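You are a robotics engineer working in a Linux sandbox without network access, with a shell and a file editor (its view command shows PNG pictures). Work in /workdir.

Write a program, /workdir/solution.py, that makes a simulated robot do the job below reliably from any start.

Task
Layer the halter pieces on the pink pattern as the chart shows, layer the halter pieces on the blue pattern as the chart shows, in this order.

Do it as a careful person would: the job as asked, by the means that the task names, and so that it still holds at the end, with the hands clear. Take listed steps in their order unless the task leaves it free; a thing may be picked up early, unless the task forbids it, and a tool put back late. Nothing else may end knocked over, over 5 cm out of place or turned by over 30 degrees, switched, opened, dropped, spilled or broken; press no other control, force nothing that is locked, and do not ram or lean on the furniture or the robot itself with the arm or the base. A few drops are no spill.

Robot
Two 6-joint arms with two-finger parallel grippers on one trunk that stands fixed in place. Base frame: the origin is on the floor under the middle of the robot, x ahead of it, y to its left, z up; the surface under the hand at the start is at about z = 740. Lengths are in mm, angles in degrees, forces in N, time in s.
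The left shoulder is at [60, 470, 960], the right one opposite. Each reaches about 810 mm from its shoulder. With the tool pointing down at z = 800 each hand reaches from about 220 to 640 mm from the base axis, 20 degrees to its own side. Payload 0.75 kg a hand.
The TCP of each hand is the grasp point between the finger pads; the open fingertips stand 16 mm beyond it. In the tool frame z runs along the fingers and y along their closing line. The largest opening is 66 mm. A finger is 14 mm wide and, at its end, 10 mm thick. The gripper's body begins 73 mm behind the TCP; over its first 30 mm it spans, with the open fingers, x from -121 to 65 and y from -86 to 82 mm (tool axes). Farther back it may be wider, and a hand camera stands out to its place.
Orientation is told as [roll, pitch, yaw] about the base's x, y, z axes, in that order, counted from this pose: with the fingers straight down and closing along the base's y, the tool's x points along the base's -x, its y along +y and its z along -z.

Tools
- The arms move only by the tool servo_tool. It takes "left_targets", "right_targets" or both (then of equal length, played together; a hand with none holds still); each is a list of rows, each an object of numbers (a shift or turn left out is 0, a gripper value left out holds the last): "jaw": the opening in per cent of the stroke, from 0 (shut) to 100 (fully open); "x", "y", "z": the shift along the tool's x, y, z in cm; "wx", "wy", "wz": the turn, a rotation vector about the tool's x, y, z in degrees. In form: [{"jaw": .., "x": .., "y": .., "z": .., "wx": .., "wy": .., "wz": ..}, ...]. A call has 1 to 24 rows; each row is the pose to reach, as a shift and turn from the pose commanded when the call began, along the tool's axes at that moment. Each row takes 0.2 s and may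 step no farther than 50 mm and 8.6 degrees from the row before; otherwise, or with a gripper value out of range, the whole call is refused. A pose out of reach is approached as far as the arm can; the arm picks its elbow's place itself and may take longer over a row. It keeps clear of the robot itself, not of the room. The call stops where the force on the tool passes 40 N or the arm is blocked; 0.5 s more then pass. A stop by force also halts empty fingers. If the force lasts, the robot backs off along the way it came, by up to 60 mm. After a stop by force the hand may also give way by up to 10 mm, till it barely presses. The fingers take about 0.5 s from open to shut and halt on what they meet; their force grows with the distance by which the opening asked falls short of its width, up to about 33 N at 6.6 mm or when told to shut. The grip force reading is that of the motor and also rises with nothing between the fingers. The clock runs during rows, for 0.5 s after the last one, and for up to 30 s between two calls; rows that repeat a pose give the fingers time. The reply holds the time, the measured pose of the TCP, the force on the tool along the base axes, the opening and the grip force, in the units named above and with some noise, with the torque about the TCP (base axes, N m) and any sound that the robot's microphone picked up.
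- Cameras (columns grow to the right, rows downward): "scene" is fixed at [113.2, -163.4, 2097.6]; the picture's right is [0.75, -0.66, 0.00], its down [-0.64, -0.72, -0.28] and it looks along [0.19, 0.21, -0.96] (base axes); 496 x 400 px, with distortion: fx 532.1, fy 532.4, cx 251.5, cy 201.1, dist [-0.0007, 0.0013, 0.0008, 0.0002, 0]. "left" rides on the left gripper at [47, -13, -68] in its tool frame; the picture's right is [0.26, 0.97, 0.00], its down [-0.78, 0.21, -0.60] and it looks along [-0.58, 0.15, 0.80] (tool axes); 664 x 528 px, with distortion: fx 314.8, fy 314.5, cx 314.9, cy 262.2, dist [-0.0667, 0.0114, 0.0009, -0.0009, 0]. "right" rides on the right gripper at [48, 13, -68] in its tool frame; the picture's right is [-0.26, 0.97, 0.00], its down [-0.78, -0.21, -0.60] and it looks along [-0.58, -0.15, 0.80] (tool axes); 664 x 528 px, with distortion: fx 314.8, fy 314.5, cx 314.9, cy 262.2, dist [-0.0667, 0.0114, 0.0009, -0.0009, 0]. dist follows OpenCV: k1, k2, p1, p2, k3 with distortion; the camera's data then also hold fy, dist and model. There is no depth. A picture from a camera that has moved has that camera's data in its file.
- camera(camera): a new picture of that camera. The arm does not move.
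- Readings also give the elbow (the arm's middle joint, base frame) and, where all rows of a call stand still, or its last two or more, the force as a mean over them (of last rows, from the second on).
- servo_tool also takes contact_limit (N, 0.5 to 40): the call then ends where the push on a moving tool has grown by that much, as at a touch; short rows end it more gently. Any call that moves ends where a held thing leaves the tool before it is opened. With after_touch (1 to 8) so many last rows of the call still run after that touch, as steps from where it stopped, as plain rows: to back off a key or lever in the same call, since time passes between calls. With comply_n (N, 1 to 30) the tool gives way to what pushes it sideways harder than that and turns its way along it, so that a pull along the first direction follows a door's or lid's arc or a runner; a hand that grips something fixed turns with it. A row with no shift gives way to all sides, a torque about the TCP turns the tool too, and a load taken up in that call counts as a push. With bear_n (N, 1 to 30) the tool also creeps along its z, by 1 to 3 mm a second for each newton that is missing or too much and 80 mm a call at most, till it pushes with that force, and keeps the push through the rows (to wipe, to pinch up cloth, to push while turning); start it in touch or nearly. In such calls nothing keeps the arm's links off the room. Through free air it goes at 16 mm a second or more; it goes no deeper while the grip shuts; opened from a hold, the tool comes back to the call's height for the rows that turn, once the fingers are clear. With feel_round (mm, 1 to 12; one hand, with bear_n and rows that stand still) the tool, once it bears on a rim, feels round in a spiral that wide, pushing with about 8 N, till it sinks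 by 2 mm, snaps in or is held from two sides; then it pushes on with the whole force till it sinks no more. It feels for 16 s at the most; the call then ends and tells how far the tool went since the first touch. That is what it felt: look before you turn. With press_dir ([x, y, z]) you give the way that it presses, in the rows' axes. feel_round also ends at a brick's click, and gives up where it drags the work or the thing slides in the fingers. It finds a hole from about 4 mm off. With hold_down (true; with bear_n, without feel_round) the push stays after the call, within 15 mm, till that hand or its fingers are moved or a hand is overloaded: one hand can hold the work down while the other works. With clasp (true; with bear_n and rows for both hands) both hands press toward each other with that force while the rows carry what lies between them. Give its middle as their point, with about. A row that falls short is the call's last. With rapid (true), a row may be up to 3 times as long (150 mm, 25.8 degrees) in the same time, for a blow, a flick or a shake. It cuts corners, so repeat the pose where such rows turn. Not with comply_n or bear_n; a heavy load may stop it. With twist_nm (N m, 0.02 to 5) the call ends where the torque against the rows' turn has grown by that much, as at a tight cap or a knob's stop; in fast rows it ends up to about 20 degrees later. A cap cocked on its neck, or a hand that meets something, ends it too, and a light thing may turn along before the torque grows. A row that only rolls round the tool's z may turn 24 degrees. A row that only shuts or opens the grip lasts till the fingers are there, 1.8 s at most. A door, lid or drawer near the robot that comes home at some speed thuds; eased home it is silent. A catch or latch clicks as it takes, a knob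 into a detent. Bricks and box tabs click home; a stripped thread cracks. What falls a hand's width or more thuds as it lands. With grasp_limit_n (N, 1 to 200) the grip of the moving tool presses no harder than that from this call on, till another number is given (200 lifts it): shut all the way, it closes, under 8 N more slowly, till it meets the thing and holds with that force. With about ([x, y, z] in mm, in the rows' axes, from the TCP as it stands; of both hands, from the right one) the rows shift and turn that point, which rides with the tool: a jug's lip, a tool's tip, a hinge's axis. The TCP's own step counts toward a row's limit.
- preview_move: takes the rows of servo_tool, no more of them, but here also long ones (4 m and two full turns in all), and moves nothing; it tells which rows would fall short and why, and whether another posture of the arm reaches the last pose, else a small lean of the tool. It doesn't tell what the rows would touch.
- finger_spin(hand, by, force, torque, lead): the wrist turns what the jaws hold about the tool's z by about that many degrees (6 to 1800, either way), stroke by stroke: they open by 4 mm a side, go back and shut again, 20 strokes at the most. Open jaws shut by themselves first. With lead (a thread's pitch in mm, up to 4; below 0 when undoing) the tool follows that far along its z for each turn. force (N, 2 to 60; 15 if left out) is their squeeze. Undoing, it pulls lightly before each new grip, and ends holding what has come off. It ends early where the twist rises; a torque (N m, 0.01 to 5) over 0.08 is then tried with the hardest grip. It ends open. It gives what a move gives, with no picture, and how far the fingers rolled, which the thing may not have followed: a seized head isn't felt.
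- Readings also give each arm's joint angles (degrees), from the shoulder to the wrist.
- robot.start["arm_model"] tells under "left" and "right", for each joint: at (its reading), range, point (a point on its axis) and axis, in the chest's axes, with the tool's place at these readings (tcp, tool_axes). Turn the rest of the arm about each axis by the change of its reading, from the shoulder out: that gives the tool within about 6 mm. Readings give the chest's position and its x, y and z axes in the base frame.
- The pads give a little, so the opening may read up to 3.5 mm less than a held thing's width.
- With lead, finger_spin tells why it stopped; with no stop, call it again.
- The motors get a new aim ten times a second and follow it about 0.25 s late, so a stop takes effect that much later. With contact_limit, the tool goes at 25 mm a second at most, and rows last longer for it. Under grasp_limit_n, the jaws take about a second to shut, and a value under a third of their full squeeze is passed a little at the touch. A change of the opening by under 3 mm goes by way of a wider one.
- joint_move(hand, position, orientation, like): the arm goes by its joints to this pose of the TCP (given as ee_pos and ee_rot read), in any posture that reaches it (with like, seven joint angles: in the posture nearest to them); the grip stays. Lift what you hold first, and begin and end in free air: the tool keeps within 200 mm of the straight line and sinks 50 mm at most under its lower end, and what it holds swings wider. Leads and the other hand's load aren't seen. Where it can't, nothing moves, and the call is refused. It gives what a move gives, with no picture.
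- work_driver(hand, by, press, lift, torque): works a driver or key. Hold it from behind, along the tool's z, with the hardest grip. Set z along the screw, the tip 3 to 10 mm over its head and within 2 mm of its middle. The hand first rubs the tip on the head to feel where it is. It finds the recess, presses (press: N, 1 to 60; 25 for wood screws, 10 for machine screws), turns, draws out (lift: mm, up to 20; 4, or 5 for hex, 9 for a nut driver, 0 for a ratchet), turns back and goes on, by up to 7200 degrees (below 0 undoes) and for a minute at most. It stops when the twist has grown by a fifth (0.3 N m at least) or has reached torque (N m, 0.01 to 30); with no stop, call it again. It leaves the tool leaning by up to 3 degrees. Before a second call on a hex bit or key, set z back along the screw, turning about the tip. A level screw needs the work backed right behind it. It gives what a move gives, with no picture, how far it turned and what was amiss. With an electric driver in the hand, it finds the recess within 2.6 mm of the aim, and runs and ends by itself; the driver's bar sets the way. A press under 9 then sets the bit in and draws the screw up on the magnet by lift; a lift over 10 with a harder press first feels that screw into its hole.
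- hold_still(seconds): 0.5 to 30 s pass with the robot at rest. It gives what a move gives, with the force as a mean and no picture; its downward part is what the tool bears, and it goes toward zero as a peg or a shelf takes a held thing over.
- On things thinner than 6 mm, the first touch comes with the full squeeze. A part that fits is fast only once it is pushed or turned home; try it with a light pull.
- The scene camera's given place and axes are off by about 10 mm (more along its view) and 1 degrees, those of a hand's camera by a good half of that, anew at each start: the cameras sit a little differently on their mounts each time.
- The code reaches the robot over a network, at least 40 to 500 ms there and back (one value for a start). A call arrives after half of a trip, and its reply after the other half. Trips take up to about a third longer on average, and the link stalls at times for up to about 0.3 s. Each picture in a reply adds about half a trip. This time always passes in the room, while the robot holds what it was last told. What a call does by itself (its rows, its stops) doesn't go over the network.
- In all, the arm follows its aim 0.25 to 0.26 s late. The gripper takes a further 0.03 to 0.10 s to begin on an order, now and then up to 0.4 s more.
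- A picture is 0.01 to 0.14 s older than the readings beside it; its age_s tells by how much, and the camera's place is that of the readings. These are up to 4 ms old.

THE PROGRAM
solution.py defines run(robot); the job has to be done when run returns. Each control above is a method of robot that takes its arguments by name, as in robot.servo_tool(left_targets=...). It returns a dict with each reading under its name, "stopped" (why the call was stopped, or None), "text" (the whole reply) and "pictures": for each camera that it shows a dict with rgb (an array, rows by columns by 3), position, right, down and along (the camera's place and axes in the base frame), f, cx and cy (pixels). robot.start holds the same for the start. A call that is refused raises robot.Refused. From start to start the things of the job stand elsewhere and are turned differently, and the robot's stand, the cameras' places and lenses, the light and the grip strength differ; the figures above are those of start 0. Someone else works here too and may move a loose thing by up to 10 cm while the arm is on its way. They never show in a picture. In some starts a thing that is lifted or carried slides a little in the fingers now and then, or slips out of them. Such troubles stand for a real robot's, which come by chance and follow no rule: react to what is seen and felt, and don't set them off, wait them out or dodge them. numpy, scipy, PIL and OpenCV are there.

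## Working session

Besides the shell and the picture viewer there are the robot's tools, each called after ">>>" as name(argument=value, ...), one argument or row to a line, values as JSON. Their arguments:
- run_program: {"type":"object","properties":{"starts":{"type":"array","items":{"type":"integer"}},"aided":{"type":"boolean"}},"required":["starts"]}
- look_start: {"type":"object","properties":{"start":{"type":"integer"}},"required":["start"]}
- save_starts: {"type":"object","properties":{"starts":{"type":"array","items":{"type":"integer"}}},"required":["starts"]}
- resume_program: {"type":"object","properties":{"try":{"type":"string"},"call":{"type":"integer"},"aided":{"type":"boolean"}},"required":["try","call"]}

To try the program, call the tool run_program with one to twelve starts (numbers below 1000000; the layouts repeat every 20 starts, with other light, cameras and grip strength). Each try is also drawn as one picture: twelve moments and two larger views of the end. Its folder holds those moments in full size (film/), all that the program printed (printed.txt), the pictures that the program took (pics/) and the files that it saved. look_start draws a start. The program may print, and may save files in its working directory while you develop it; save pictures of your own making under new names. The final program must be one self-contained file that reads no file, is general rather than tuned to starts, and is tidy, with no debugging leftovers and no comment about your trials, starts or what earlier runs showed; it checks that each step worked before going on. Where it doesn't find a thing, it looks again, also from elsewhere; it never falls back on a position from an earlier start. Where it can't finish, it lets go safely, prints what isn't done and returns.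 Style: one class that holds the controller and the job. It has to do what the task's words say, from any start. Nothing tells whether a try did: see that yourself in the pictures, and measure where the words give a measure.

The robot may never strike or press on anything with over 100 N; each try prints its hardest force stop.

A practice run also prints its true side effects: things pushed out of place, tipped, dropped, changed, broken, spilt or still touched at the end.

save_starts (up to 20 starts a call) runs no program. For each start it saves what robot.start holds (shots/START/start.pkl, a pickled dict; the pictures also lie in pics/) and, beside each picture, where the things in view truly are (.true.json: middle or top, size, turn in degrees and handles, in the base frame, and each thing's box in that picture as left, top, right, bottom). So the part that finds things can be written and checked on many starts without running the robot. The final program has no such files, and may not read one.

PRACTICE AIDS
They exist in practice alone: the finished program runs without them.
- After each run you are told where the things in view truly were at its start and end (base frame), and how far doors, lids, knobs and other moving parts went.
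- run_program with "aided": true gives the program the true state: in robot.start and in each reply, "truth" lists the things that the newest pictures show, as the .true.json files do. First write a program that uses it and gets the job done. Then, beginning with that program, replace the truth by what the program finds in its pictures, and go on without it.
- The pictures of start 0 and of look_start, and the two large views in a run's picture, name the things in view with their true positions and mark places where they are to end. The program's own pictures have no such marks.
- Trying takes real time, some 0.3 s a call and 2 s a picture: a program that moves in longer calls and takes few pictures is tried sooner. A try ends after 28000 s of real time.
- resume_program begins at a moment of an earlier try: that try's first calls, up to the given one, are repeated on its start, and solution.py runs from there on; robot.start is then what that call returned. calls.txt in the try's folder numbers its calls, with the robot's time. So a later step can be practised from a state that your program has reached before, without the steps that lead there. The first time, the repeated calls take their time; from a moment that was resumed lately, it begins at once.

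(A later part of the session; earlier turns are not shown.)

View /workdir/tmp/a.png

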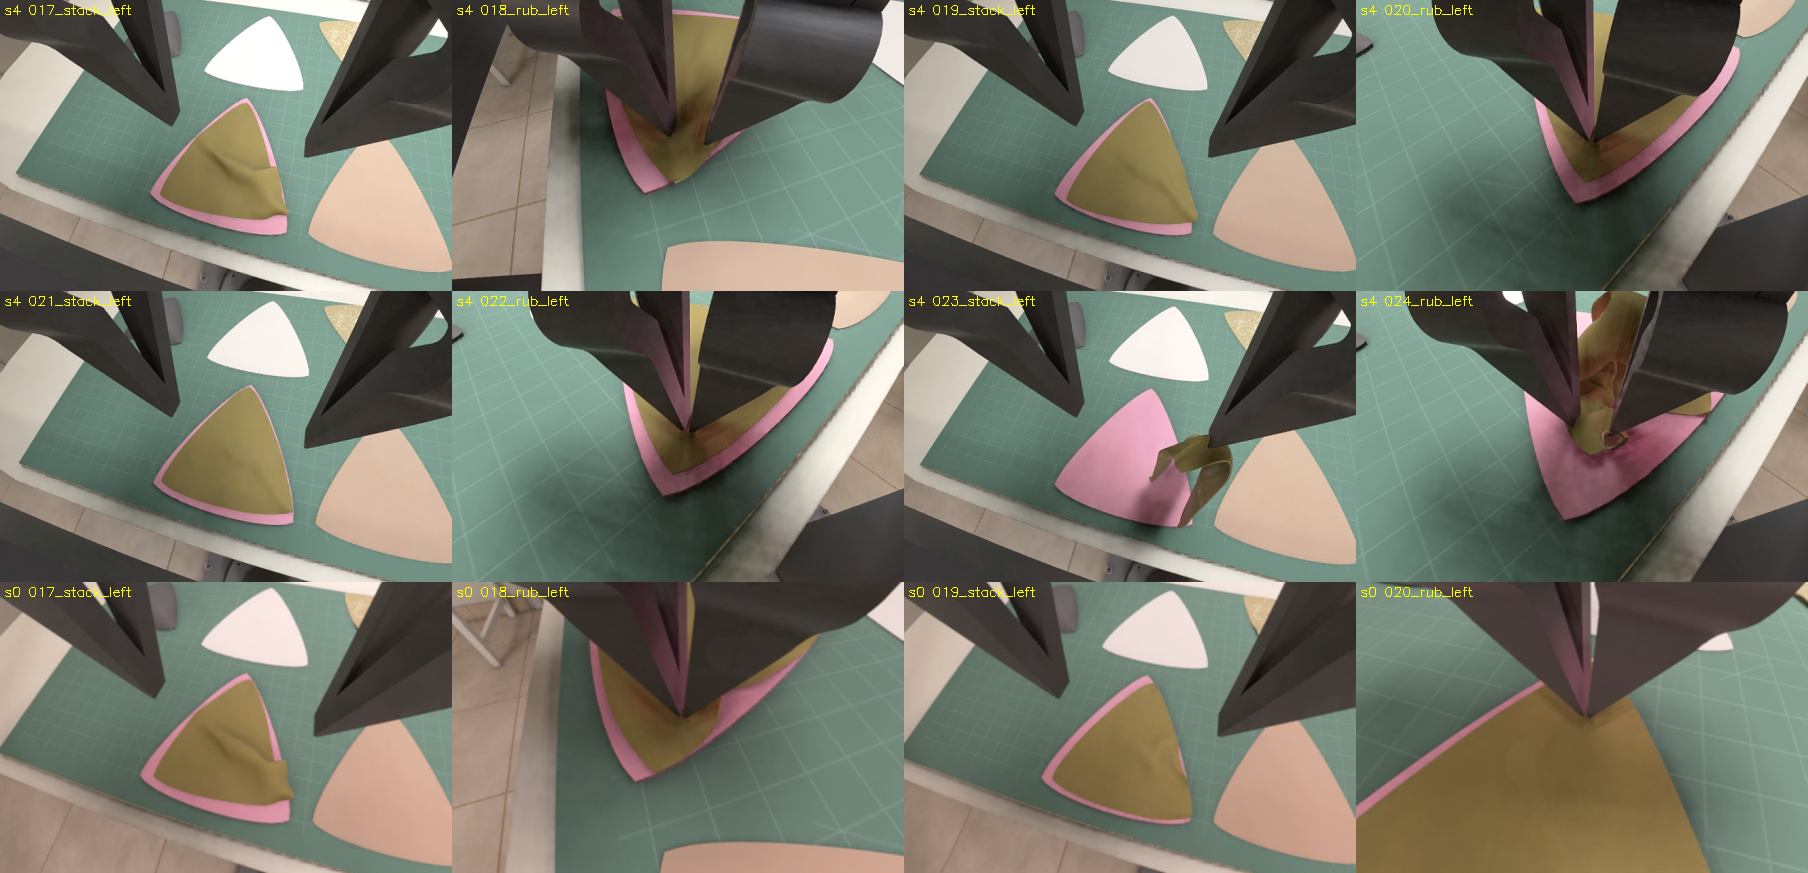

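```bash
cd /workdir; ls; ls dev; wc -l dev/p1.py dev/p2.py dev/p3.py dev/dbg.py dev/e21.py; cat dev/mk.sh; cat dev/p1.py
```

```text
dev
pics
runs
shots
solution.py
start0
tmp
core.py
crop.py
dbg.py
e1.py
e10.py
e11.py
e12.py
e13.py
e14.py
e15.py
e16.py
e17.py
e18.py
e19.py
e2.py
e20.py
e21.py
e3.py
e4.py
e5.py
e6.py
e7.py
e8.py
e9.py
fake.py
final.py
kin0.py
lib0.py
mk.sh
mont.py
p1.py
p2.py
p3.py
p3_old.py
show.sh
sim
tab.py
vis0.py
wlib.py
xlib.py
ylib.py
  549 dev/p1.py
  197 dev/p2.py
  423 dev/p3.py
   85 dev/dbg.py
   69 dev/e21.py
 1323 total
cd /workdir; cat dev/p1.py dev/p2.py dev/p3.py > dev/final.py
if [ "$1" = final ]; then cp dev/final.py solution.py; else cat dev/final.py dev/dbg.py $1 > solution.py; fi
"""Layers the halter pieces on the pink pattern and then on the blue one.

Lengths are in mm and angles in radians. A hand's pose is the middle between its fingertips with the tool's
axes. Places are told in the frame of the cutting mat's grid, which lies close to the robot's base frame.
"""
import itertools
from types import SimpleNamespace

import cv2
import numpy as np
from scipy import ndimage
from scipy.spatial.transform import Rotation

HANDS = ("left", "right")
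PATTERNS = ("pink", "blue")
LAYERS = ("gold", "mesh", "lining", "cup")
JOINTS = [0, 1, 3, 4, 5, 6]
UP = np.array([0.0, 0.0, 1.0])
DOWNWARD = np.diag([-1.0, 1.0, -1.0])
STROKE = 66.0
TIP = np.array([3.8, 0.0, 16.0])
WRIST, REACH = 216.0, 583.0  # from the fingertips to the wrist, and from there to the shoulder at most
WRIST_TURN = np.radians(168)
FRICTION = np.radians([[-0.15, -1.4, -0.4, -0.17, -0.35, -0.25], [0.15, 0.95, 0.4, 0.17, 0.35, 0.25]])

# Silhouette of a fingertip, from the middle of its end: pairs of points along three edges.
FINGER_EDGES = np.array([[[3.5, 0, 0], [-3.5, 0, 0]], [[-5.4, 0.1, -1.2], [-15.4, 2.8, -30]],
                         [[11.2, 14.4, -30], [5.2, 2.4, -1.2]]])

MAT_Z = 749.0
CARRY_Z = 935.0
STAND_X, STAND_Z = 160.0, 818.0  # the front edge and the top of the robot's own stand
GRID = np.array([19.95, 19.96])

# Half of a cloth piece's outline, from the apex round to the middle of the base.
HALF_OUTLINE = np.array([[75, 0], [71.6, 5], [66.4, 10], [53.4, 20], [38.3, 30], [21.1, 40], [2.2, 50],
                         [-19.3, 60], [-31.7, 65], [-46.3, 70], [-54.6, 72], [-63, 73], [-64.8, 70],
                         [-67.1, 65], [-68.7, 60], [-70.8, 50], [-72.3, 40], [-74.1, 20], [-74.8, 0]])
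OUTLINE = np.vstack([HALF_OUTLINE, HALF_OUTLINE[-2:0:-1] * [1, -1]])
APEX = np.array([75.0, 0.0])
CENTROID = np.array([-17.0, 0.0])
AXLE = np.array([-45.0, 0.0])  # the point of a dragged piece that doesn't slide sideways
CLOTH_THICKNESS = 1.4

# Poses within a piece that put the apex, the left corner or the right corner (index -1) in the apex's place.
CORNERS = np.array([[0.0, 0.0, 0.0], [-23.0, 9.5, 2.133], [-23.0, -9.5, -2.133]])
PATTERN_Z = MAT_Z + 4

# For turning a piece over: the hand's height and its lead over the piece's middle while dragging, and its last pitch.
TOW_HEIGHT, TOW_LEAD, FLIP_PITCH = 60.0, 38.0, np.radians(20)
FLIP_GAIN, HOME_HEIGHT, FAIR_TOW = 19.0, 30.0, 150.0
FINGER_ROOM = APEX + [[x, y] for x in (-12, -2) for y in (-34, -24, 24, 34)]

# Logarithms of colours against the mat's: red less green, blue less green, green; and the speckle.
TONES = {"mat": (0.0, 0.0, 0.0, 0.02), "glitter": (0.39, -0.15, 0.3, 0.03), "plain": (0.41, -0.43, -0.04, 0.005),
         "mesh": (0.31, 0.09, 0.58, 0.003), "lining": (0.48, -0.04, 0.21, 0.004), "cup": (0.32, 0.12, -0.58, 0.01),
         "pink": (0.68, 0.26, 0.16, 0.004), "blue": (0.02, 0.35, 0.29, 0.004)}
TONE_SPREAD = np.array([0.06, 0.06, 0.3, 0.012])
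FACES = {"gold": ("glitter", "plain"), "mesh": ("mesh",), "lining": ("lining",), "cup": ("cup",),
         "pink": ("pink",), "blue": ("blue",)}
SIZES = {"gold": 1.0, "mesh": 1.0, "lining": 1.0, "cup": 0.722, "pink": 1.067, "blue": 1.067}

# The plan is a picture of the work area from above.
PLAN_CORNER, PLAN_CELL, PLAN_SHAPE = np.array([130.0, -700.0]), 2.0, (300, 700)


def rotation(vector):
    return Rotation.from_rotvec(vector).as_matrix()


def rotvec(matrix):
    return Rotation.from_matrix(matrix).as_rotvec()


def unit(v):
    return v / np.linalg.norm(v, axis=-1, keepdims=True)


def wrap(value, period=2 * np.pi):
    return (value + period / 2) % period - period / 2


def turned(points, angle):
    c, s = np.cos(angle), np.sin(angle)
    return np.asarray(points) @ np.array([[c, s], [-s, c]])


def placed(points, pose):
    return turned(points, pose[2]) + pose[:2]


def within(points, pose):
    return turned(np.asarray(points) - pose[:2], -pose[2])


def joined(pose, part):
    return np.r_[placed(part[:2], pose), pose[2] + part[2]]


def inverse(pose):
    return np.r_[-turned(pose[:2], -pose[2]), -pose[2]]


def along(points, poses):
    """Points of a piece in each of its poses."""
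    cos, sin, (x, y) = np.cos(poses[:, 2:]), np.sin(poses[:, 2:]), points.T
    return np.stack([cos * x - sin * y, sin * x + cos * y], -1) + poses[:, None, :2]


def trailing(axles, headings):
    """The poses of a piece from the places of its axle."""
    return np.column_stack([axles - AXLE[0] * np.column_stack([np.cos(headings), np.sin(headings)]), headings])


def slack(height):
    """How far a corner comes back toward the piece when it is lifted."""
    return np.interp(height, [10, 25, 50, 60, 80, 100], [0, 5, 21, 30, 48, 67])


def raised(points, z):
    points = np.asarray(points, float)
    return np.concatenate([points, np.broadcast_to(z, points.shape[:-1])[..., None]], -1)


def tool_axes(yaw, tilt=0.0):
    """Fingers down, turned about the vertical, then tilted about their closing line."""
    return rotation(UP * yaw) @ rotation([0, tilt, 0]) @ DOWNWARD


def camera_axes(picture):
    u, _, v = np.linalg.svd(np.column_stack([picture["right"], picture["down"], picture["along"]]))
    return u @ v


def project(picture, place, axes, points):
    """Pixels of points; those outside the lens's field fall far off the picture."""
    local = (points - place) @ axes
    depth = np.maximum(local[..., 2], 1e-3)
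    x, y = local[..., 0] / depth, local[..., 1] / depth
    k1, k2, p1, p2, k3 = picture.get("dist", np.zeros(5))
    r2 = np.minimum(x * x + y * y, 4.0)
    radial = 1 + r2 * (k1 + r2 * (k2 + r2 * k3))
    u = picture["f"] * (x * radial + 2 * p1 * x * y + p2 * (r2 + 2 * x * x)) + picture["cx"]
    v = picture.get("fy", picture["f"]) * (y * radial + p1 * (r2 + 2 * y * y) + 2 * p2 * x * y) + picture["cy"]
    return np.where((r2 < 4.0)[..., None], np.stack([u, v], -1), -1e3)


def rays(picture, pixels):
    lens = np.array([[picture["f"], 0, picture["cx"]], [0, picture.get("fy", picture["f"]), picture["cy"]], [0, 0, 1]])
    flat = cv2.undistortPointsIter(np.asarray(pixels, float).reshape(-1, 1, 2), lens,
                                   np.asarray(picture.get("dist", np.zeros(5)), float), None, None, (3, 20, 1e-9))
    return raised(flat.reshape(-1, 2), 1.0)


def sample(image, pixels):
    flat = pixels.reshape(pixels.shape[0], -1, 2).astype(np.float32)
    values = cv2.remap(image, flat[..., 0], flat[..., 1], cv2.INTER_LINEAR)
    return values.reshape(pixels.shape[:-1] + image.shape[2:])


def rim(outline, count):
    """Evenly spaced points on a closed outline, with their outward normals."""
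    closed = np.vstack([outline, outline[:1]])
    run = np.r_[0, np.cumsum(np.linalg.norm(np.diff(closed, axis=0), axis=1))]
    at = (np.arange(count) + 0.5) * run[-1] / count
    side = np.searchsorted(run, at) - 1
    along = unit(closed[side + 1] - closed[side])
    return closed[side] + along * (at - run[side])[:, None], np.column_stack([along[:, 1], -along[:, 0]])


BODY = np.vstack([rim(OUTLINE, 30)[0], rim((OUTLINE + CENTROID) / 2, 15)[0]])


class GiveUp(Exception):
    """A step cannot be done."""


class Dropped(GiveUp):
    """What was held has left the fingers."""


class HalterJob:
    def __init__(self, robot):
        self.robot = robot
        self.state = robot.start
        self.arms = {hand: self.describe_arm(hand) for hand in HANDS}
        self.grid_origin = None
        self.cells = PLAN_CORNER + PLAN_CELL * np.stack(np.indices(PLAN_SHAPE), -1)
        self.plan = np.full(PLAN_SHAPE, -1)
        self.plan_worth = np.zeros(PLAN_SHAPE)
        self.stacks = {}

    # ---------------------------------------------------------------- kinematics

    def describe_arm(self, hand):
        model, chest = self.state["arm_model"][hand], np.array(self.state["chest position"])
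        picture = self.state["pictures"][hand]
        tcp, axes = self.read_pose(hand)
        u, _, v = np.linalg.svd(np.array(model["tool_axes"]).T)
        arm = SimpleNamespace(
            name=hand, home=np.radians(model["at"])[JOINTS], limits=np.radians(model["range"])[JOINTS],
            points=np.array(model["point"])[JOINTS] + chest, pivots=unit(np.array(model["axis"])[JOINTS]),
            tcp=np.array(model["tcp"]) + chest, axes=u @ v, side=1.0 if hand == "left" else -1.0,
            mount=axes.T @ (picture["position"] - tcp), mount_axes=axes.T @ camera_axes(picture),
            errors=np.zeros(24), expected=np.zeros(24), sightings=[], tip=TIP.copy(),
            band=FRICTION.copy(), slide=np.full(6, 0.5),
            command=(tcp, axes), jaw=STROKE, turn=np.zeros(3), mat=np.array([86.0, 114.0, 100.0]), load=None)
        arm.q = arm.aim = arm.home
        return arm

    def read_pose(self, hand):
        turn = Rotation.from_euler("xyz", self.state[hand + "_ee_rot"], degrees=True).as_matrix()
        return np.array(self.state[hand + "_ee_pos"], float), turn @ DOWNWARD

    @staticmethod
    def chain(arm, q):
        """The TCP, the tool's axes, and the joints' axes and places, as the robot itself reckons them."""
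        axes, shift, pivots, points = np.eye(3), np.zeros(3), np.empty((6, 3)), np.empty((6, 3))
        for i, turn in enumerate(rotation(arm.pivots * (q - arm.home)[:, None])):
            pivots[i], points[i] = axes @ arm.pivots[i], axes @ arm.points[i] + shift
            axes = axes @ turn
            shift = points[i] - axes @ arm.points[i]
        return axes @ arm.tcp + shift, axes @ arm.axes, pivots, points

    def true_chain(self, arm, q):
        """The same with the arm's errors: joint offsets, sag, and the turn and shift of its foot."""
        tcp, _, pivots, points = self.chain(arm, q)
        load = np.cross(pivots, tcp - points)[:, 2] / 400
        tcp, axes, pivots, points = self.chain(arm, q + arm.errors[:6] + arm.errors[6:12] * load)
        turn, foot = rotation(arm.errors[12:15]), arm.points[1]
        shift = foot + arm.errors[15:18] - turn @ foot
        return turn @ tcp + shift, turn @ axes, pivots @ turn.T, points @ turn.T + shift, load

    def tip_pose(self, arm, q=None):
        tcp, axes = self.true_chain(arm, arm.q if q is None else q)[:2]
        return tcp + axes @ (arm.tip + arm.errors[21:] - arm.expected[21:]), axes

    def camera_pose(self, arm, q):
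        tcp, axes = self.true_chain(arm, q)[:2]
        return tcp + axes @ (arm.mount + arm.errors[21:]), axes @ rotation(arm.errors[18:21]) @ arm.mount_axes

    def solve(self, arm, place, axes, seed, as_read=False):
        """Joint readings for a pose of the fingertips, or of the TCP as read; and how far they miss it."""
        q = seed.copy()
        for _ in range(40):
            at, now, pivots, points = (self.chain if as_read else self.true_chain)(arm, q)[:4]
            if not as_read:
                at = at + now @ (arm.tip + arm.errors[21:] - arm.expected[21:])
            miss = np.r_[place - at, 200 * rotvec(axes @ now.T)]
            if np.linalg.norm(miss) < 0.02:
                break
            jacobian = np.vstack([np.cross(pivots, at - points).T, 200 * pivots.T])
            step = np.linalg.solve(jacobian.T @ jacobian + 9 * np.eye(6), jacobian.T @ miss)
            q = np.clip(q + step / max(1, np.abs(step).max() / 0.4), *arm.limits.T)
        return q, np.linalg.norm(miss)

    # ---------------------------------------------------------------- motion

    def note(self, reply):
        self.state = reply
        for arm in self.arms.values():
            seed = np.radians(reply[arm.name + "_joint angles"])[JOINTS]
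            arm.q = self.solve(arm, *self.read_pose(arm.name), seed, as_read=True)[0]

    @staticmethod
    def row(command, place, turn, jaw):
        tcp, axes = command
        values = np.r_[axes.T @ (place - tcp) / 10, np.degrees(rotvec(axes.T @ turn)), 100 * jaw / STROKE]
        return dict(zip(("x", "y", "z", "wx", "wy", "wz", "jaw"), values.tolist()))

    def send(self, arm, poses, **options):
        """Plays (TCP, axes, opening) rows as the robot reckons them; returns why it stopped, if it did."""
        rows, (tcp, axes) = [], arm.command
        for place, turn, jaw in poses:
            spin = rotvec(axes.T @ turn)
            parts = int(max(np.linalg.norm(place - tcp) / 48, np.linalg.norm(spin) / np.radians(8.3))) + 1
            rows += [(tcp + (place - tcp) * k / parts, axes @ rotation(spin * k / parts), jaw)
                     for k in range(1, parts + 1)]
            tcp, axes = place, turn
        for first in range(0, len(rows), 24):
            part = rows[first:first + 24]
            targets = [self.row(arm.command, *pose) for pose in part]
            self.note(self.robot.servo_tool(**{arm.name + "_targets": targets}, **options))
            arm.command, arm.jaw = part[-1][:2], part[-1][2]
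            stopped = self.state["stopped"] or ("out of reach" in self.state["text"] and "the pose is out of reach")
            if stopped:
                self.start_afresh(arm)
                return stopped
        return None

    def start_afresh(self, arm):
        """After a stop the robot takes the measured pose for the commanded one."""
        arm.command, arm.aim, arm.slide = self.read_pose(arm.name), arm.q, np.full(6, 0.5)

    def led(self, arm):
        """The pose to command: each joint's aim is led by its friction, toward the way it last moved."""
        return self.chain(arm, arm.aim + arm.band[0] + arm.slide * (arm.band[1] - arm.band[0]))[:2]

    @staticmethod
    def learn_friction(arm):
        short = arm.aim - arm.q
        share = np.where(arm.slide == 1, [[0.4], [1]], np.where(arm.slide == 0, [[1], [0.4]], 0.4))
        band = np.clip(arm.band + share * short, -0.07, 0.07)
        width = np.clip(band[1] - band[0], 0.4 * np.ptp(FRICTION, axis=0), 3 * np.ptp(FRICTION, axis=0))
        held = band[0] + arm.slide * (band[1] - band[0])
        arm.band = np.array([held - arm.slide * width, held + (1 - arm.slide) * width])

    def follow(self, arm, poses, jaw=None, rest=1, touching=False, **options):
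        """Runs the fingertips through poses, a row each."""
        jaws = np.broadcast_to(arm.jaw if jaw is None else jaw, len(poses))
        rows = []
        for (place, axes), opening in zip(poses, jaws):
            q, miss = self.solve(arm, place, axes, arm.aim)
            if miss > 3:
                raise GiveUp(f"the {arm.name} hand cannot reach {np.round(place)}")
            arm.slide = np.clip(arm.slide + 3 * (q - arm.aim) / (arm.band[1] - arm.band[0]), 0, 1)
            arm.aim = q
            rows.append((*self.led(arm), opening))
        stopped = self.send(arm, rows + rows[-1:] * rest, **options)
        if rest and not touching and not stopped:
            self.learn_friction(arm)
        return stopped

    @staticmethod
    def line(start, end, step=35.0, turn=0.12):
        spin = rotvec(start[1].T @ end[1])
        count = int(max(np.linalg.norm(end[0] - start[0]) / step, np.linalg.norm(spin) / turn)) + 1
        return [(start[0] + (end[0] - start[0]) * k / count, start[1] @ rotation(spin * k / count))
                for k in range(1, count + 1)]

    def aimed(self, arm):
        return self.tip_pose(arm, arm.aim)

    def move(self, arm, place, axes=None, step=35.0, **options):
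        start = self.aimed(arm)
        end = np.asarray(place, float), start[1] if axes is None else axes
        return self.follow(arm, self.line(start, end, step), **options)

    def settle(self, arm, near=0.8, tries=4):
        """Urges on each joint that friction holds short of its aim."""
        for _ in range(tries):
            if np.linalg.norm(self.tip_pose(arm)[0] - self.aimed(arm)[0]) < near:
                break
            short = arm.aim - arm.q
            arm.slide = np.where(np.abs(short) > np.radians(0.07), short > 0, arm.slide).astype(float)
            self.send(arm, [(*self.led(arm), arm.jaw)] * 2)
            self.learn_friction(arm)

    @staticmethod
    def stretch(arm, place, axes):
        return np.linalg.norm(place - WRIST * axes[:, 2] - arm.points[1])

    @staticmethod
    def outward(arm, point):
        """The distance and the bearing of a point from an arm's shoulder, seen from above."""
        x, y = np.asarray(point)[:2] - arm.points[1, :2]
        return np.hypot(x, y), np.arctan2(y, x)

    def leaned(self, arm, place, yaw=0.0, pitch=0.0, roll=0.0):
        """The tool's axes, leaned toward the shoulder as far as the reach demands."""
        axes = rotation([roll, 0, 0]) @ tool_axes(yaw, pitch)
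        hinge = np.cross(UP, unit((arm.points[1] - place) * [1, 1, 0]))
        for angle in np.radians(np.arange(55)):
            if self.stretch(arm, place, rotation(hinge * angle) @ axes) < REACH:
                return rotation(hinge * angle) @ axes
        raise GiveUp(f"the {arm.name} hand cannot reach {np.round(place)}")

    def travel(self, arm, *stops, step=30.0, **options):
        """Goes through stops of (x, y, z, yaw, pitch, roll); angles left out are 0."""
        way = np.r_[self.aimed(arm)[0], arm.turn][None]
        for stop in stops:
            stop = np.r_[stop, np.zeros(6 - len(stop))]
            count = int(max(np.linalg.norm((stop - way[-1])[:3]) / step, np.abs(stop - way[-1])[3:].max() / 0.12)) + 1
            way = np.vstack([way, np.linspace(way[-1], stop, count + 1)[1:]])
        for _ in range(2):
            stopped = self.follow(arm, [(row[:3], self.leaned(arm, row[:3], *row[3:])) for row in way[1:]], **options)
            reached = np.linalg.norm(way[:-1, :3] - self.tip_pose(arm)[0], axis=1).argmin() if stopped else -1
            arm.turn, way = way[reached, 3:], way[reached:]
            if arm.load and self.state[arm.name + "_opening"] < 0.6:
                raise Dropped(f"the {arm.load} piece slipped from the fingers")
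            if not stopped:
                return
        raise GiveUp(f"the {arm.name} hand was stopped: {stopped[:90]}")

    def cross(self, arm, stop, **options):
        """Rises first, and goes to a stop over everything on the table."""
        place = self.aimed(arm)[0]
        rise = [np.r_[max(place[0], STAND_X + 60), place[1], 860, arm.turn]] if place[2] < 850 else []
        self.travel(arm, *rise, stop, **options)

    def park(self, arm):
        if np.linalg.norm(self.aimed(arm)[0] - [330, 420 * arm.side, 960]) > 5:
            self.cross(arm, [330, 420 * arm.side, 960], step=45, rest=0)

    def other(self, arm):
        return self.arms[HANDS[arm.side > 0]]

    def grip(self, arm, opening, **options):
        self.note(self.robot.servo_tool(**{arm.name + "_targets": [{"jaw": 100 * opening / STROKE}]}, **options))
        arm.jaw = opening
        if self.state["stopped"]:
            self.start_afresh(arm)

    # ---------------------------------------------------------------- calibration

    def look(self, arm):
        """A picture from a hand at rest, with the camera's true pose; the mat's grid refines the arm's errors."""
        picture = self.robot.camera(camera=arm.name)["pictures"][arm.name]
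        axes = camera_axes(picture) @ arm.mount_axes.T
        q = self.solve(arm, picture["position"] - axes @ arm.mount, axes, arm.q, as_read=True)[0]
        arm.q = q
        return self.register(arm, picture, q)

    def register(self, arm, picture, q):
        place, axes = self.camera_pose(arm, q)
        found = self.fit_grid(picture, place, axes, sure=len(arm.sightings) >= 3)
        if found is not None:
            axes, height, node = found
            if self.grid_origin is None:
                self.grid_origin = place[:2] + node
            place = np.r_[place[:2] + wrap(self.grid_origin - place[:2] - node, GRID), MAT_Z + height]
            arm.sightings.append((q, place, axes))
            self.calibrate(arm)
        return self.view_of(arm, picture, place, axes)

    def calibrate(self, arm):
        spread = np.r_[np.radians([0.6, 0.5, 0.5, 3, 3, 3]), np.radians([0.4] * 6), np.radians([0.3] * 3), [6, 6, 3],
                       np.radians([0.4] * 3), [1.5] * 3]
        scale = np.r_[[1 / 0.3] * 3, [1 / np.radians(0.06)] * 3]
        for _ in range(3):
            normal, pull = np.diag(spread ** -2.0), (arm.expected - arm.errors) / spread ** 2
            for q, place, axes in arm.sightings[:6] + arm.sightings[6:][-24:]:
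                _, tool, pivots, points, load = self.true_chain(arm, q)
                at, now = self.camera_pose(arm, q)
                joints = np.vstack([np.cross(pivots, at - points).T, pivots.T])
                foot = np.vstack([np.cross(np.eye(3), at - points[1]).T, np.eye(3)])
                zero = np.zeros((3, 3))
                jacobian = np.hstack([joints, joints * load, foot, np.eye(6, 3), np.block([[zero, tool], [tool, zero]])])
                jacobian *= scale[:, None]
                miss = np.r_[place - at, rotvec(axes @ now.T)] * scale
                weight = 1 / np.sqrt(1 + miss @ miss / 50)
                normal += weight * jacobian.T @ jacobian
                pull += weight * jacobian.T @ miss
            arm.errors = arm.errors + np.linalg.solve(normal, pull)

    @staticmethod
    def mat_mask(rgb):
        red, green, blue = cv2.split(cv2.GaussianBlur(rgb.astype(np.float32), (0, 0), 1.5) + 4)
        return (green > 1.12 * red) & (green > 0.97 * blue) & (green > 35)

    def grid_lines(self, rgb):
        """Pixels on thin bright lines of the mat, with the lines' directions and strengths."""
        mat = cv2.erode(self.mat_mask(rgb).astype(np.uint8), np.ones((7, 7), np.uint8)) > 0
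        light = cv2.GaussianBlur(np.log(rgb.astype(np.float32).sum(2) + 30), (0, 0), 1.2)
        gx, gy = cv2.Sobel(light, -1, 1, 0) / 8, cv2.Sobel(light, -1, 0, 1) / 8
        xx, yy, xy = (cv2.Sobel(light, -1, *order) / 4 for order in ((2, 0), (0, 2), (1, 1)))
        a, b = (yy - xx) / 2, -xy
        strength = np.hypot(a, b) - (xx + yy) / 2
        across = np.arctan2(b, a) / 2
        offset = (gx * np.cos(across) + gy * np.sin(across)) / np.maximum(strength, 1e-6)
        ridge = mat & (xx + yy < 0) & (strength > 0.002)
        mean_a, mean_b, total = (cv2.GaussianBlur(v * strength * ridge, (0, 0), 2.5) for v in (a, b, np.hypot(a, b)))
        straight = np.hypot(mean_a, mean_b) / (total + 1e-12)
        v, u = np.nonzero(ridge & (np.abs(offset) < 0.6) & (straight > 0.7))
        best = np.argsort(-(strength * straight)[v, u])[:5000]
        v, u = v[best], u[best]
        pixels = np.column_stack([u + offset[v, u] * np.cos(across[v, u]), v + offset[v, u] * np.sin(across[v, u])])
        angle = np.arctan2(mean_b[v, u], mean_a[v, u]) / 2
        return pixels, np.column_stack([-np.sin(angle), np.cos(angle)]), strength[v, u]

    def fit_grid(self, picture, place, axes, sure):
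        """The camera's axes, its height and the way to a grid node under it, or None without a clear grid."""
        pixels, along, strength = self.grid_lines(picture["rgb"])
        if len(pixels) < 400:
            return None
        sight = unit(rays(picture, pixels))
        planes = unit(np.cross(sight, rays(picture, pixels + along)))
        near = (sight @ axes[2]) < -0.45
        if near.sum() < 400:
            return None
        sight, planes = sight[near], planes[near]
        trust = np.minimum(strength[near] / np.percentile(strength[near], 70), 1)
        each = np.arange(len(sight))

        # Each line's plane of sight holds one of the grid's two directions.
        askew = np.abs((planes @ axes.T)[:, :2]) / np.sqrt(np.maximum(1 - (sight @ axes.T)[:, :2] ** 2, 0.05))
        across = 1 - askew.argmin(1)
        trust = trust * (askew.min(1) < (0.15 if sure else 0.25))

        # Under the right turn and height the lines fall evenly spaced; their phase gives the node.
        span, few = np.radians([0] if sure else np.arange(-7.5, 8, 1.25)), np.nonzero(trust)[0][::1 if sure else 5]
        heights = place[2] - MAT_Z + np.arange(-6, 7) * (0.5 if sure else 2.0)
        members, best = np.eye(2, dtype=np.float32)[across[few]] * trust[few, None].astype(np.float32), -1
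        for turn in rotation(np.stack(np.meshgrid(span, span, span), -1).reshape(-1, 3)) @ axes:
            seen = sight[few] @ turn.T
            slope = seen[np.arange(len(few)), across[few]] / -seen[:, 2] / GRID[across[few]]
            phase = np.outer(2 * np.pi * heights, slope).astype(np.float32)
            sums = np.cos(phase) @ members + 1j * (np.sin(phase) @ members)
            score = np.abs(sums).sum(1)
            if score.max() > best:
                best, axes, height = score.max(), turn, heights[score.argmax()]
                node = np.angle(sums[score.argmax()]) / (2 * np.pi) * GRID

        for width in (4, 3, 2, 1.5, 1, 0.8, 0.8, 0.8):
            seen = sight @ axes.T
            hit = seen * (height / -seen[:, 2:])
            slant = np.eye(3)[across] + np.outer(hit[each, across] / height, UP)
            pixel = np.linalg.norm((slant @ axes)[:, :2], axis=1) * (hit @ axes[:, 2]) / picture["f"]
            miss = wrap(hit[each, across] - node[across], GRID[across]) / pixel
            jacobian = np.column_stack([np.cross(hit, slant), slant[:, 2], -np.eye(2)[across]]) / pixel[:, None]
            weight = trust / (1 + (miss / width) ** 2) ** 2
            normal = jacobian.T * weight @ jacobian + 1e-3 * np.eye(6)
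            step = -np.linalg.solve(normal, jacobian.T * weight @ miss)
            axes, height, node = rotation(step[:3]) @ axes, height + step[3], node + step[4:]
        doubt = np.sqrt(np.diag(np.linalg.inv(normal)))
        if trust[np.abs(miss) < 1].sum() < 0.6 * trust.sum() or doubt[3:].max() > 0.7:
            return None
        return axes, height, node

    def find_fingertips(self, arm, picture, opening):
        """Fits the fingertips' silhouettes, which tells how the camera sits on its mount; returns the fit's share."""
        steps = [np.linspace(0, 1, n)[:, None] for n in (6, 20, 20)]
        half = np.vstack([a + (b - a) * t for (a, b), t in zip(FINGER_EDGES, steps)]) + [0, opening / 2, 0]
        runs = np.vstack([np.tile(unit(b - a), (len(t), 1)) for (a, b), t in zip(FINGER_EDGES, steps)])
        points, runs = np.vstack([half, half * [1, -1, 1]]) + TIP, np.vstack([runs, runs * [-1, 1, -1]])

        def seen(shift, where=points):
            return project(picture, arm.mount + shift, arm.mount_axes, where)

        def normals_at(shift):
            along = unit(seen(shift, points + runs) - seen(shift))
            return np.column_stack([-along[:, 1], along[:, 0]])

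        light = cv2.GaussianBlur(picture["rgb"].max(2).astype(np.float32), (0, 0), 0.9)
        shifts = np.stack(np.meshgrid(*[np.arange(-20, 21, 1.33)] * 3), -1).reshape(-1, 1, 3)
        pixels, normals, level = seen(shifts), normals_at(np.zeros(3)), np.log(light + 15)
        contrast = sample(level, pixels + 3.5 * normals) - sample(level, pixels - 3.5 * normals)
        shift = shifts[np.argmax(np.clip(contrast, -0.4, 0.4).mean(1)), 0]
        for span in (5, 3, 2, 2):
            pixels, normals, t = seen(shift), normals_at(shift), np.arange(-span, span, 0.1)
            probe = pixels[:, None] + t[:, None] * normals[:, None]
            rise = sample(light, probe + 0.7 * normals[:, None]) - sample(light, probe - 0.7 * normals[:, None])
            miss = t[rise.argmax(1)]
            weight = np.clip(rise.max(1) / 10, 0, 1) / (1 + (2 * miss / span) ** 2) ** 2
            jacobian = np.column_stack([((seen(shift + d) - pixels) * normals).sum(1) for d in np.eye(3)])
            shift = shift + np.linalg.solve(jacobian.T * weight @ jacobian + np.eye(3), jacobian.T * weight @ miss)
        arm.errors[21:] = arm.expected[21:] = shift
        return np.mean((np.abs(miss) < 1.2) & (rise.max(1) > 2))
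```

```bash
cd /workdir; cat dev/p2.py
```

```text
    # ---------------------------------------------------------------- seeing

    def view_of(self, arm, picture, place, axes):
        """A picture with its camera's pose and its tones."""
        rgb, mat = picture["rgb"].astype(np.float32), self.mat_mask(picture["rgb"])
        if mat.sum() > 3000:
            arm.mat = np.median(rgb[mat], axis=0)
        red, green, blue = cv2.split(np.log((cv2.GaussianBlur(rgb, (0, 0), 0.7) + 5) / (arm.mat + 5)).astype(np.float32))
        ripple = np.abs(red + green - cv2.GaussianBlur(red + green, (0, 0), 4)) / 2
        speckle = cv2.medianBlur(np.minimum(ripple * 2000, 60).astype(np.uint8), 15).astype(np.float32) / 2000
        return SimpleNamespace(arm=arm, picture=picture, place=place, axes=axes,
                               tones=cv2.merge([red - green, blue - green, green, speckle]))

    @staticmethod
    def pixels_of(view, points):
        """Where points lie in a view, and whether they are in it and clear of the open fingers."""
        arm, pixels = view.arm, project(view.picture, view.place, view.axes, points)
        clear = ((pixels > 2) & (pixels < np.array(view.tones.shape[1::-1]) - 3)).all(-1)
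        sight = unit((points - view.place) @ view.axes @ arm.mount_axes.T)
        for side in ([1, 1, 1], [1, -1, 1]):
            edges = (FINGER_EDGES + [0, STROKE / 2, 0]) * side + TIP - arm.mount - arm.expected[21:]
            walls = unit(np.cross(edges[:, 0], edges[:, 1]))
            walls *= np.sign(walls @ edges.mean((0, 1)))[:, None]
            clear &= (sight @ walls.T).min(-1) < -0.025
        return pixels, clear

    def from_above(self, view):
        """The tone that a view shows in each cell of the plan, and how steeply it sees the cell."""
        points = raised(self.cells, MAT_Z + 2)
        pixels, clear = self.pixels_of(view, points)
        tones = sample(cv2.GaussianBlur(view.tones, (0, 0), 1.5), pixels)
        distance = np.linalg.norm((tones[..., None, :] - list(TONES.values())) / TONE_SPREAD, axis=-1)
        return distance.argmin(-1), clear * unit(view.place - points)[..., 2]

    def draw_plan(self, view, anew=True):
        """Enters a view where it is the steepest; anew, also wherever it is steep enough."""
        tones, worth = self.from_above(view)
        better = worth > np.clip(self.plan_worth, 0.45, 0.72 if anew else 1.0)
        self.plan[better], self.plan_worth[better] = tones[better], worth[better]

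    def shows(self, *tones):
        return np.isin(self.plan, [list(TONES).index(tone) for tone in tones])

    def things(self, kind):
        """The things of a kind in the plan, with their middles, their main faces and the bearing of a corner."""
        whole = cv2.contourArea(OUTLINE.astype(np.float32)) * (SIZES[kind] / PLAN_CELL) ** 2
        labels = ndimage.label(ndimage.binary_opening(self.shows(*FACES[kind]), iterations=2))[0]
        ground, found = self.shows("mat", "plain", *PATTERNS), []
        for label in np.nonzero(np.bincount(labels.ravel())[1:] > 0.25 * whole)[0] + 1:
            blob = ndimage.binary_fill_holes(labels == label)
            ring = ndimage.binary_dilation(blob, iterations=8) & ~ndimage.binary_dilation(blob, iterations=3)
            if blob.sum() < 1.7 * whole and ground[ring].mean() > 0.5:
                middle = self.cells[blob].mean(0)
                found.append(SimpleNamespace(
                    kind=kind, blob=blob, middle=middle, share=blob.sum() / whole,
                    bearing=np.angle((((self.cells[blob] - middle) @ [1, 1j]) ** 3).sum()) / 3,
                    face=max(FACES[kind], key=lambda face: self.shows(face)[blob].sum())))
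        return found

    def loose(self, kind):
        """The things of a kind that are not yet part of a stack, the most complete first."""
        taken = [stack.pose[:2] for stack in self.stacks.values() if kind in LAYERS[:stack.layers]]
        free = [thing for thing in self.things(kind) if all(np.linalg.norm(thing.middle - at) > 60 for at in taken)]
        return sorted(free, key=lambda thing: abs(np.log(thing.share)))

    def fit_outline(self, view, face, size, pose, height, spans=(8, 4, 2.5, 2, 2), part=1.0):
        """Draws an outline onto the edges of a face's colour near it, using that part of its length from the base.

        height gives the heights of points of the rim. Returns the pose, the share of the visible rim that fits,
        and the share of it that has the face's colour just inside.
        """
        points, normals = rim(OUTLINE * size, 150)
        used = points[:, 0] < size * APEX[0] * (2 * part - 1)
        points, normals, pose = points[used], normals[used], np.array(pose, float)
        for span in spans:
            at, out, t = placed(points, pose), turned(normals, pose[2]), np.arange(-span - 2, span + 2.01, 0.25)
            probes = raised(at[:, None] + t[:, None] * out[:, None], np.reshape(height(at, out), (-1, 1)))
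            pixels, clear = self.pixels_of(view, probes)
            tones = (sample(view.tones, pixels)[..., :3] - TONES[face][:3]) / (1.6 * TONE_SPREAD[:3])
            likeness = np.exp(-0.5 * (tones ** 2).sum(-1))
            change = np.linalg.norm((tones[:, 12:-4] - tones[:, 4:-12]) * [1, 1, 2], axis=2)
            score = np.sqrt(change) * likeness[:, :-16] * np.clip(1.3 - likeness[:, 16:] / (likeness[:, :-16] + 0.01), 0, 1)
            near = score > 0.6 * score.max(1, keepdims=True)
            miss = t[8:-8][(change * near).argmax(1)]
            visible, strength = clear.all(1), np.clip(score.max(1) / 0.3, 0, 1)
            weight = visible * strength / (1 + (2 * miss / span) ** 2) ** 2
            lever = at - pose[:2]
            jacobian = np.column_stack([out, lever[:, 0] * out[:, 1] - lever[:, 1] * out[:, 0]])
            pose += np.linalg.solve(jacobian.T * weight @ jacobian + np.diag([0.1, 0.1, 300]), jacobian.T * weight @ miss)
        count = max(visible.sum(), len(points) / 2)
        return SimpleNamespace(pose=pose, fit=np.exp(-0.5 * (miss[visible & (strength > 0.5)] / 1.2) ** 2).sum() / count,
                               filled=(likeness[visible, 0] > 0.2).sum() / count)

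    def fit_thing(self, view, thing, heading, z=MAT_Z + CLOTH_THICKNESS):
        """Gives a thing its pose. Its three corners are much alike; the one toward heading is the likeliest apex."""
        def height(at, out):
            if thing.kind in PATTERNS:  # where its side faces the camera, a pattern's colour ends at the mat
                return np.where(((view.place[:2] - at) * out).sum(1) > 0, MAT_Z + 1, PATTERN_Z)
            return z

        size = SIZES[thing.kind]
        fits = [self.fit_outline(view, thing.face, size, np.r_[thing.middle - turned(CENTROID * size, angle), angle], height)
                for angle in thing.bearing + np.radians([0, 120, 240])]
        best = max(fits, key=lambda found: found.fit + 0.06 * np.cos(found.pose[2] - heading))
        thing.pose, thing.fit, thing.filled = np.r_[best.pose[:2], wrap(best.pose[2])], best.fit, best.filled
        return thing

    def fit_held(self, view, face, stack, guess, lift):
        """Fits a piece that lies on a stack but for its apex, which is held up by lift."""
        border, normals = rim(OUTLINE * SIZES[stack.colour], 60)

        def height(at, _):
            beyond = ((within(at, stack.pose)[:, None] - border) * normals).sum(2).max(1)
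            station = np.linalg.norm(at - placed(APEX, guess), axis=1)
            lying = np.interp(beyond, [5, 35], [self.top_of(stack), MAT_Z]) + CLOTH_THICKNESS
            return lying + lift * np.clip(1 - station / 70, 0, 1) ** 2

        return self.fit_outline(view, face, 1.0, guess, height, spans=(12, 6, 3, 2, 2), part=0.8 if lift < 15 else 0.66)

    @staticmethod
    def top_of(stack):
        return PATTERN_Z + CLOTH_THICKNESS * stack.layers

    def look_at(self, arm, point, yaw=0.0):
        """A view with the point just below the open fingertips, entered in the plan."""
        self.park(self.other(arm))
        sight = arm.mount - TIP + 250 * unit(TIP + [14, 0, 0] - arm.mount)
        yaw, pitch, place = self.wound(arm, point, yaw), np.radians(10), raised(point, 910)
        for _ in range(4):
            place = (place + raised(point, MAT_Z) - self.leaned(arm, place, yaw, pitch) @ sight) / 2
        self.cross(arm, np.r_[place, yaw, pitch], jaw=STROKE, rest=2)
        view = self.look(arm)
        self.draw_plan(view)
        return view

    def wound(self, arm, point, yaw):
        """The same yaw, wound to where the wrist can reach it."""
        bearing = self.outward(arm, point)[1]
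        return bearing + np.clip(wrap(yaw - bearing), -WRIST_TURN, WRIST_TURN)

    def nearest_arm(self, *points):
        return min(self.arms.values(), key=lambda arm: max(self.outward(arm, point)[0] for point in points))

    def locate(self, kind, near, heading=0.0, arm=None):
        """Looks closely at the thing of a kind that was last seen near a point, and follows it if it has moved."""
        for attempt in range(4):
            view = self.look_at(arm or self.nearest_arm(near), near, yaw=[0.0, 0.0, 0.6, -0.6][attempt])
            found = [thing for thing in self.loose(kind) if np.linalg.norm(thing.middle - near) < 140]
            if not found:
                continue
            thing = min(found, key=lambda thing: np.linalg.norm(thing.middle - near))
            centred, near = np.linalg.norm(thing.middle - near) < 25, thing.middle
            self.fit_thing(view, thing, heading)
            if centred and (thing.fit > 0.6 or attempt > 1):
                return thing
        raise GiveUp(f"the {kind} piece is not where it was")

    # ---------------------------------------------------------------- getting ready

    def prepare(self, arm):
        """Finds the fingertips in the hand's picture, and the arm's errors from three views of the grid."""
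        x, y, turn = 380.0, 210.0 * arm.side, -arm.side * np.radians(70)
        self.travel(arm, [x, y, 900], rest=2)
        picture = self.robot.camera(camera=arm.name)["pictures"][arm.name]
        self.find_fingertips(arm, picture, STROKE)
        self.register(arm, picture, arm.q)
        for stop in ([x, y, 835, turn], [x + 40, y - 70 * arm.side, 850, turn / 3.5, np.radians(-15)]):
            self.travel(arm, stop, rest=2)
            self.look(arm)

    def join_frames(self, view):
        """Both arms must count the grid's lines alike: shifts an arm's frame to where its view agrees with the plan."""
        tones, worth = self.from_above(view)
        both, arm = (worth > 0.65) & (self.plan_worth > 0.65), view.arm
        shifts = [GRID * [i, k] for i in (0, -1, 1) for k in (0, -1, 1)]
        shift = max(shifts, key=lambda way: (np.roll(tones, np.rint(way / PLAN_CELL).astype(int), (0, 1)) == self.plan)[both].sum())
        arm.errors[15:17] += shift
        arm.expected[15:17] += shift
        arm.sightings = [(q, place + raised(shift, 0), axes) for q, place, axes in arm.sightings]
        view.place = view.place + raised(shift, 0)

    def survey(self, first=False):
        """Draws the plan afresh from views of both hands."""
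        self.plan_worth[:] = 0
        for arm in self.arms.values():
            self.park(self.other(arm))
            if first:
                self.prepare(arm)
            for count, (x, y) in enumerate(((250, 30), (430, 130), (430, 330), (250, 430), (250, 230))):
                self.cross(arm, [x, y * arm.side, 930, 0, np.radians(8)], jaw=STROKE, rest=2)
                view = self.look(arm)
                if first and count == 0:
                    self.join_frames(view)
                self.draw_plan(view, anew=False)
            if len(arm.sightings) < 3:
                raise GiveUp(f"the {arm.name} hand's camera finds no grid on the mat")
```

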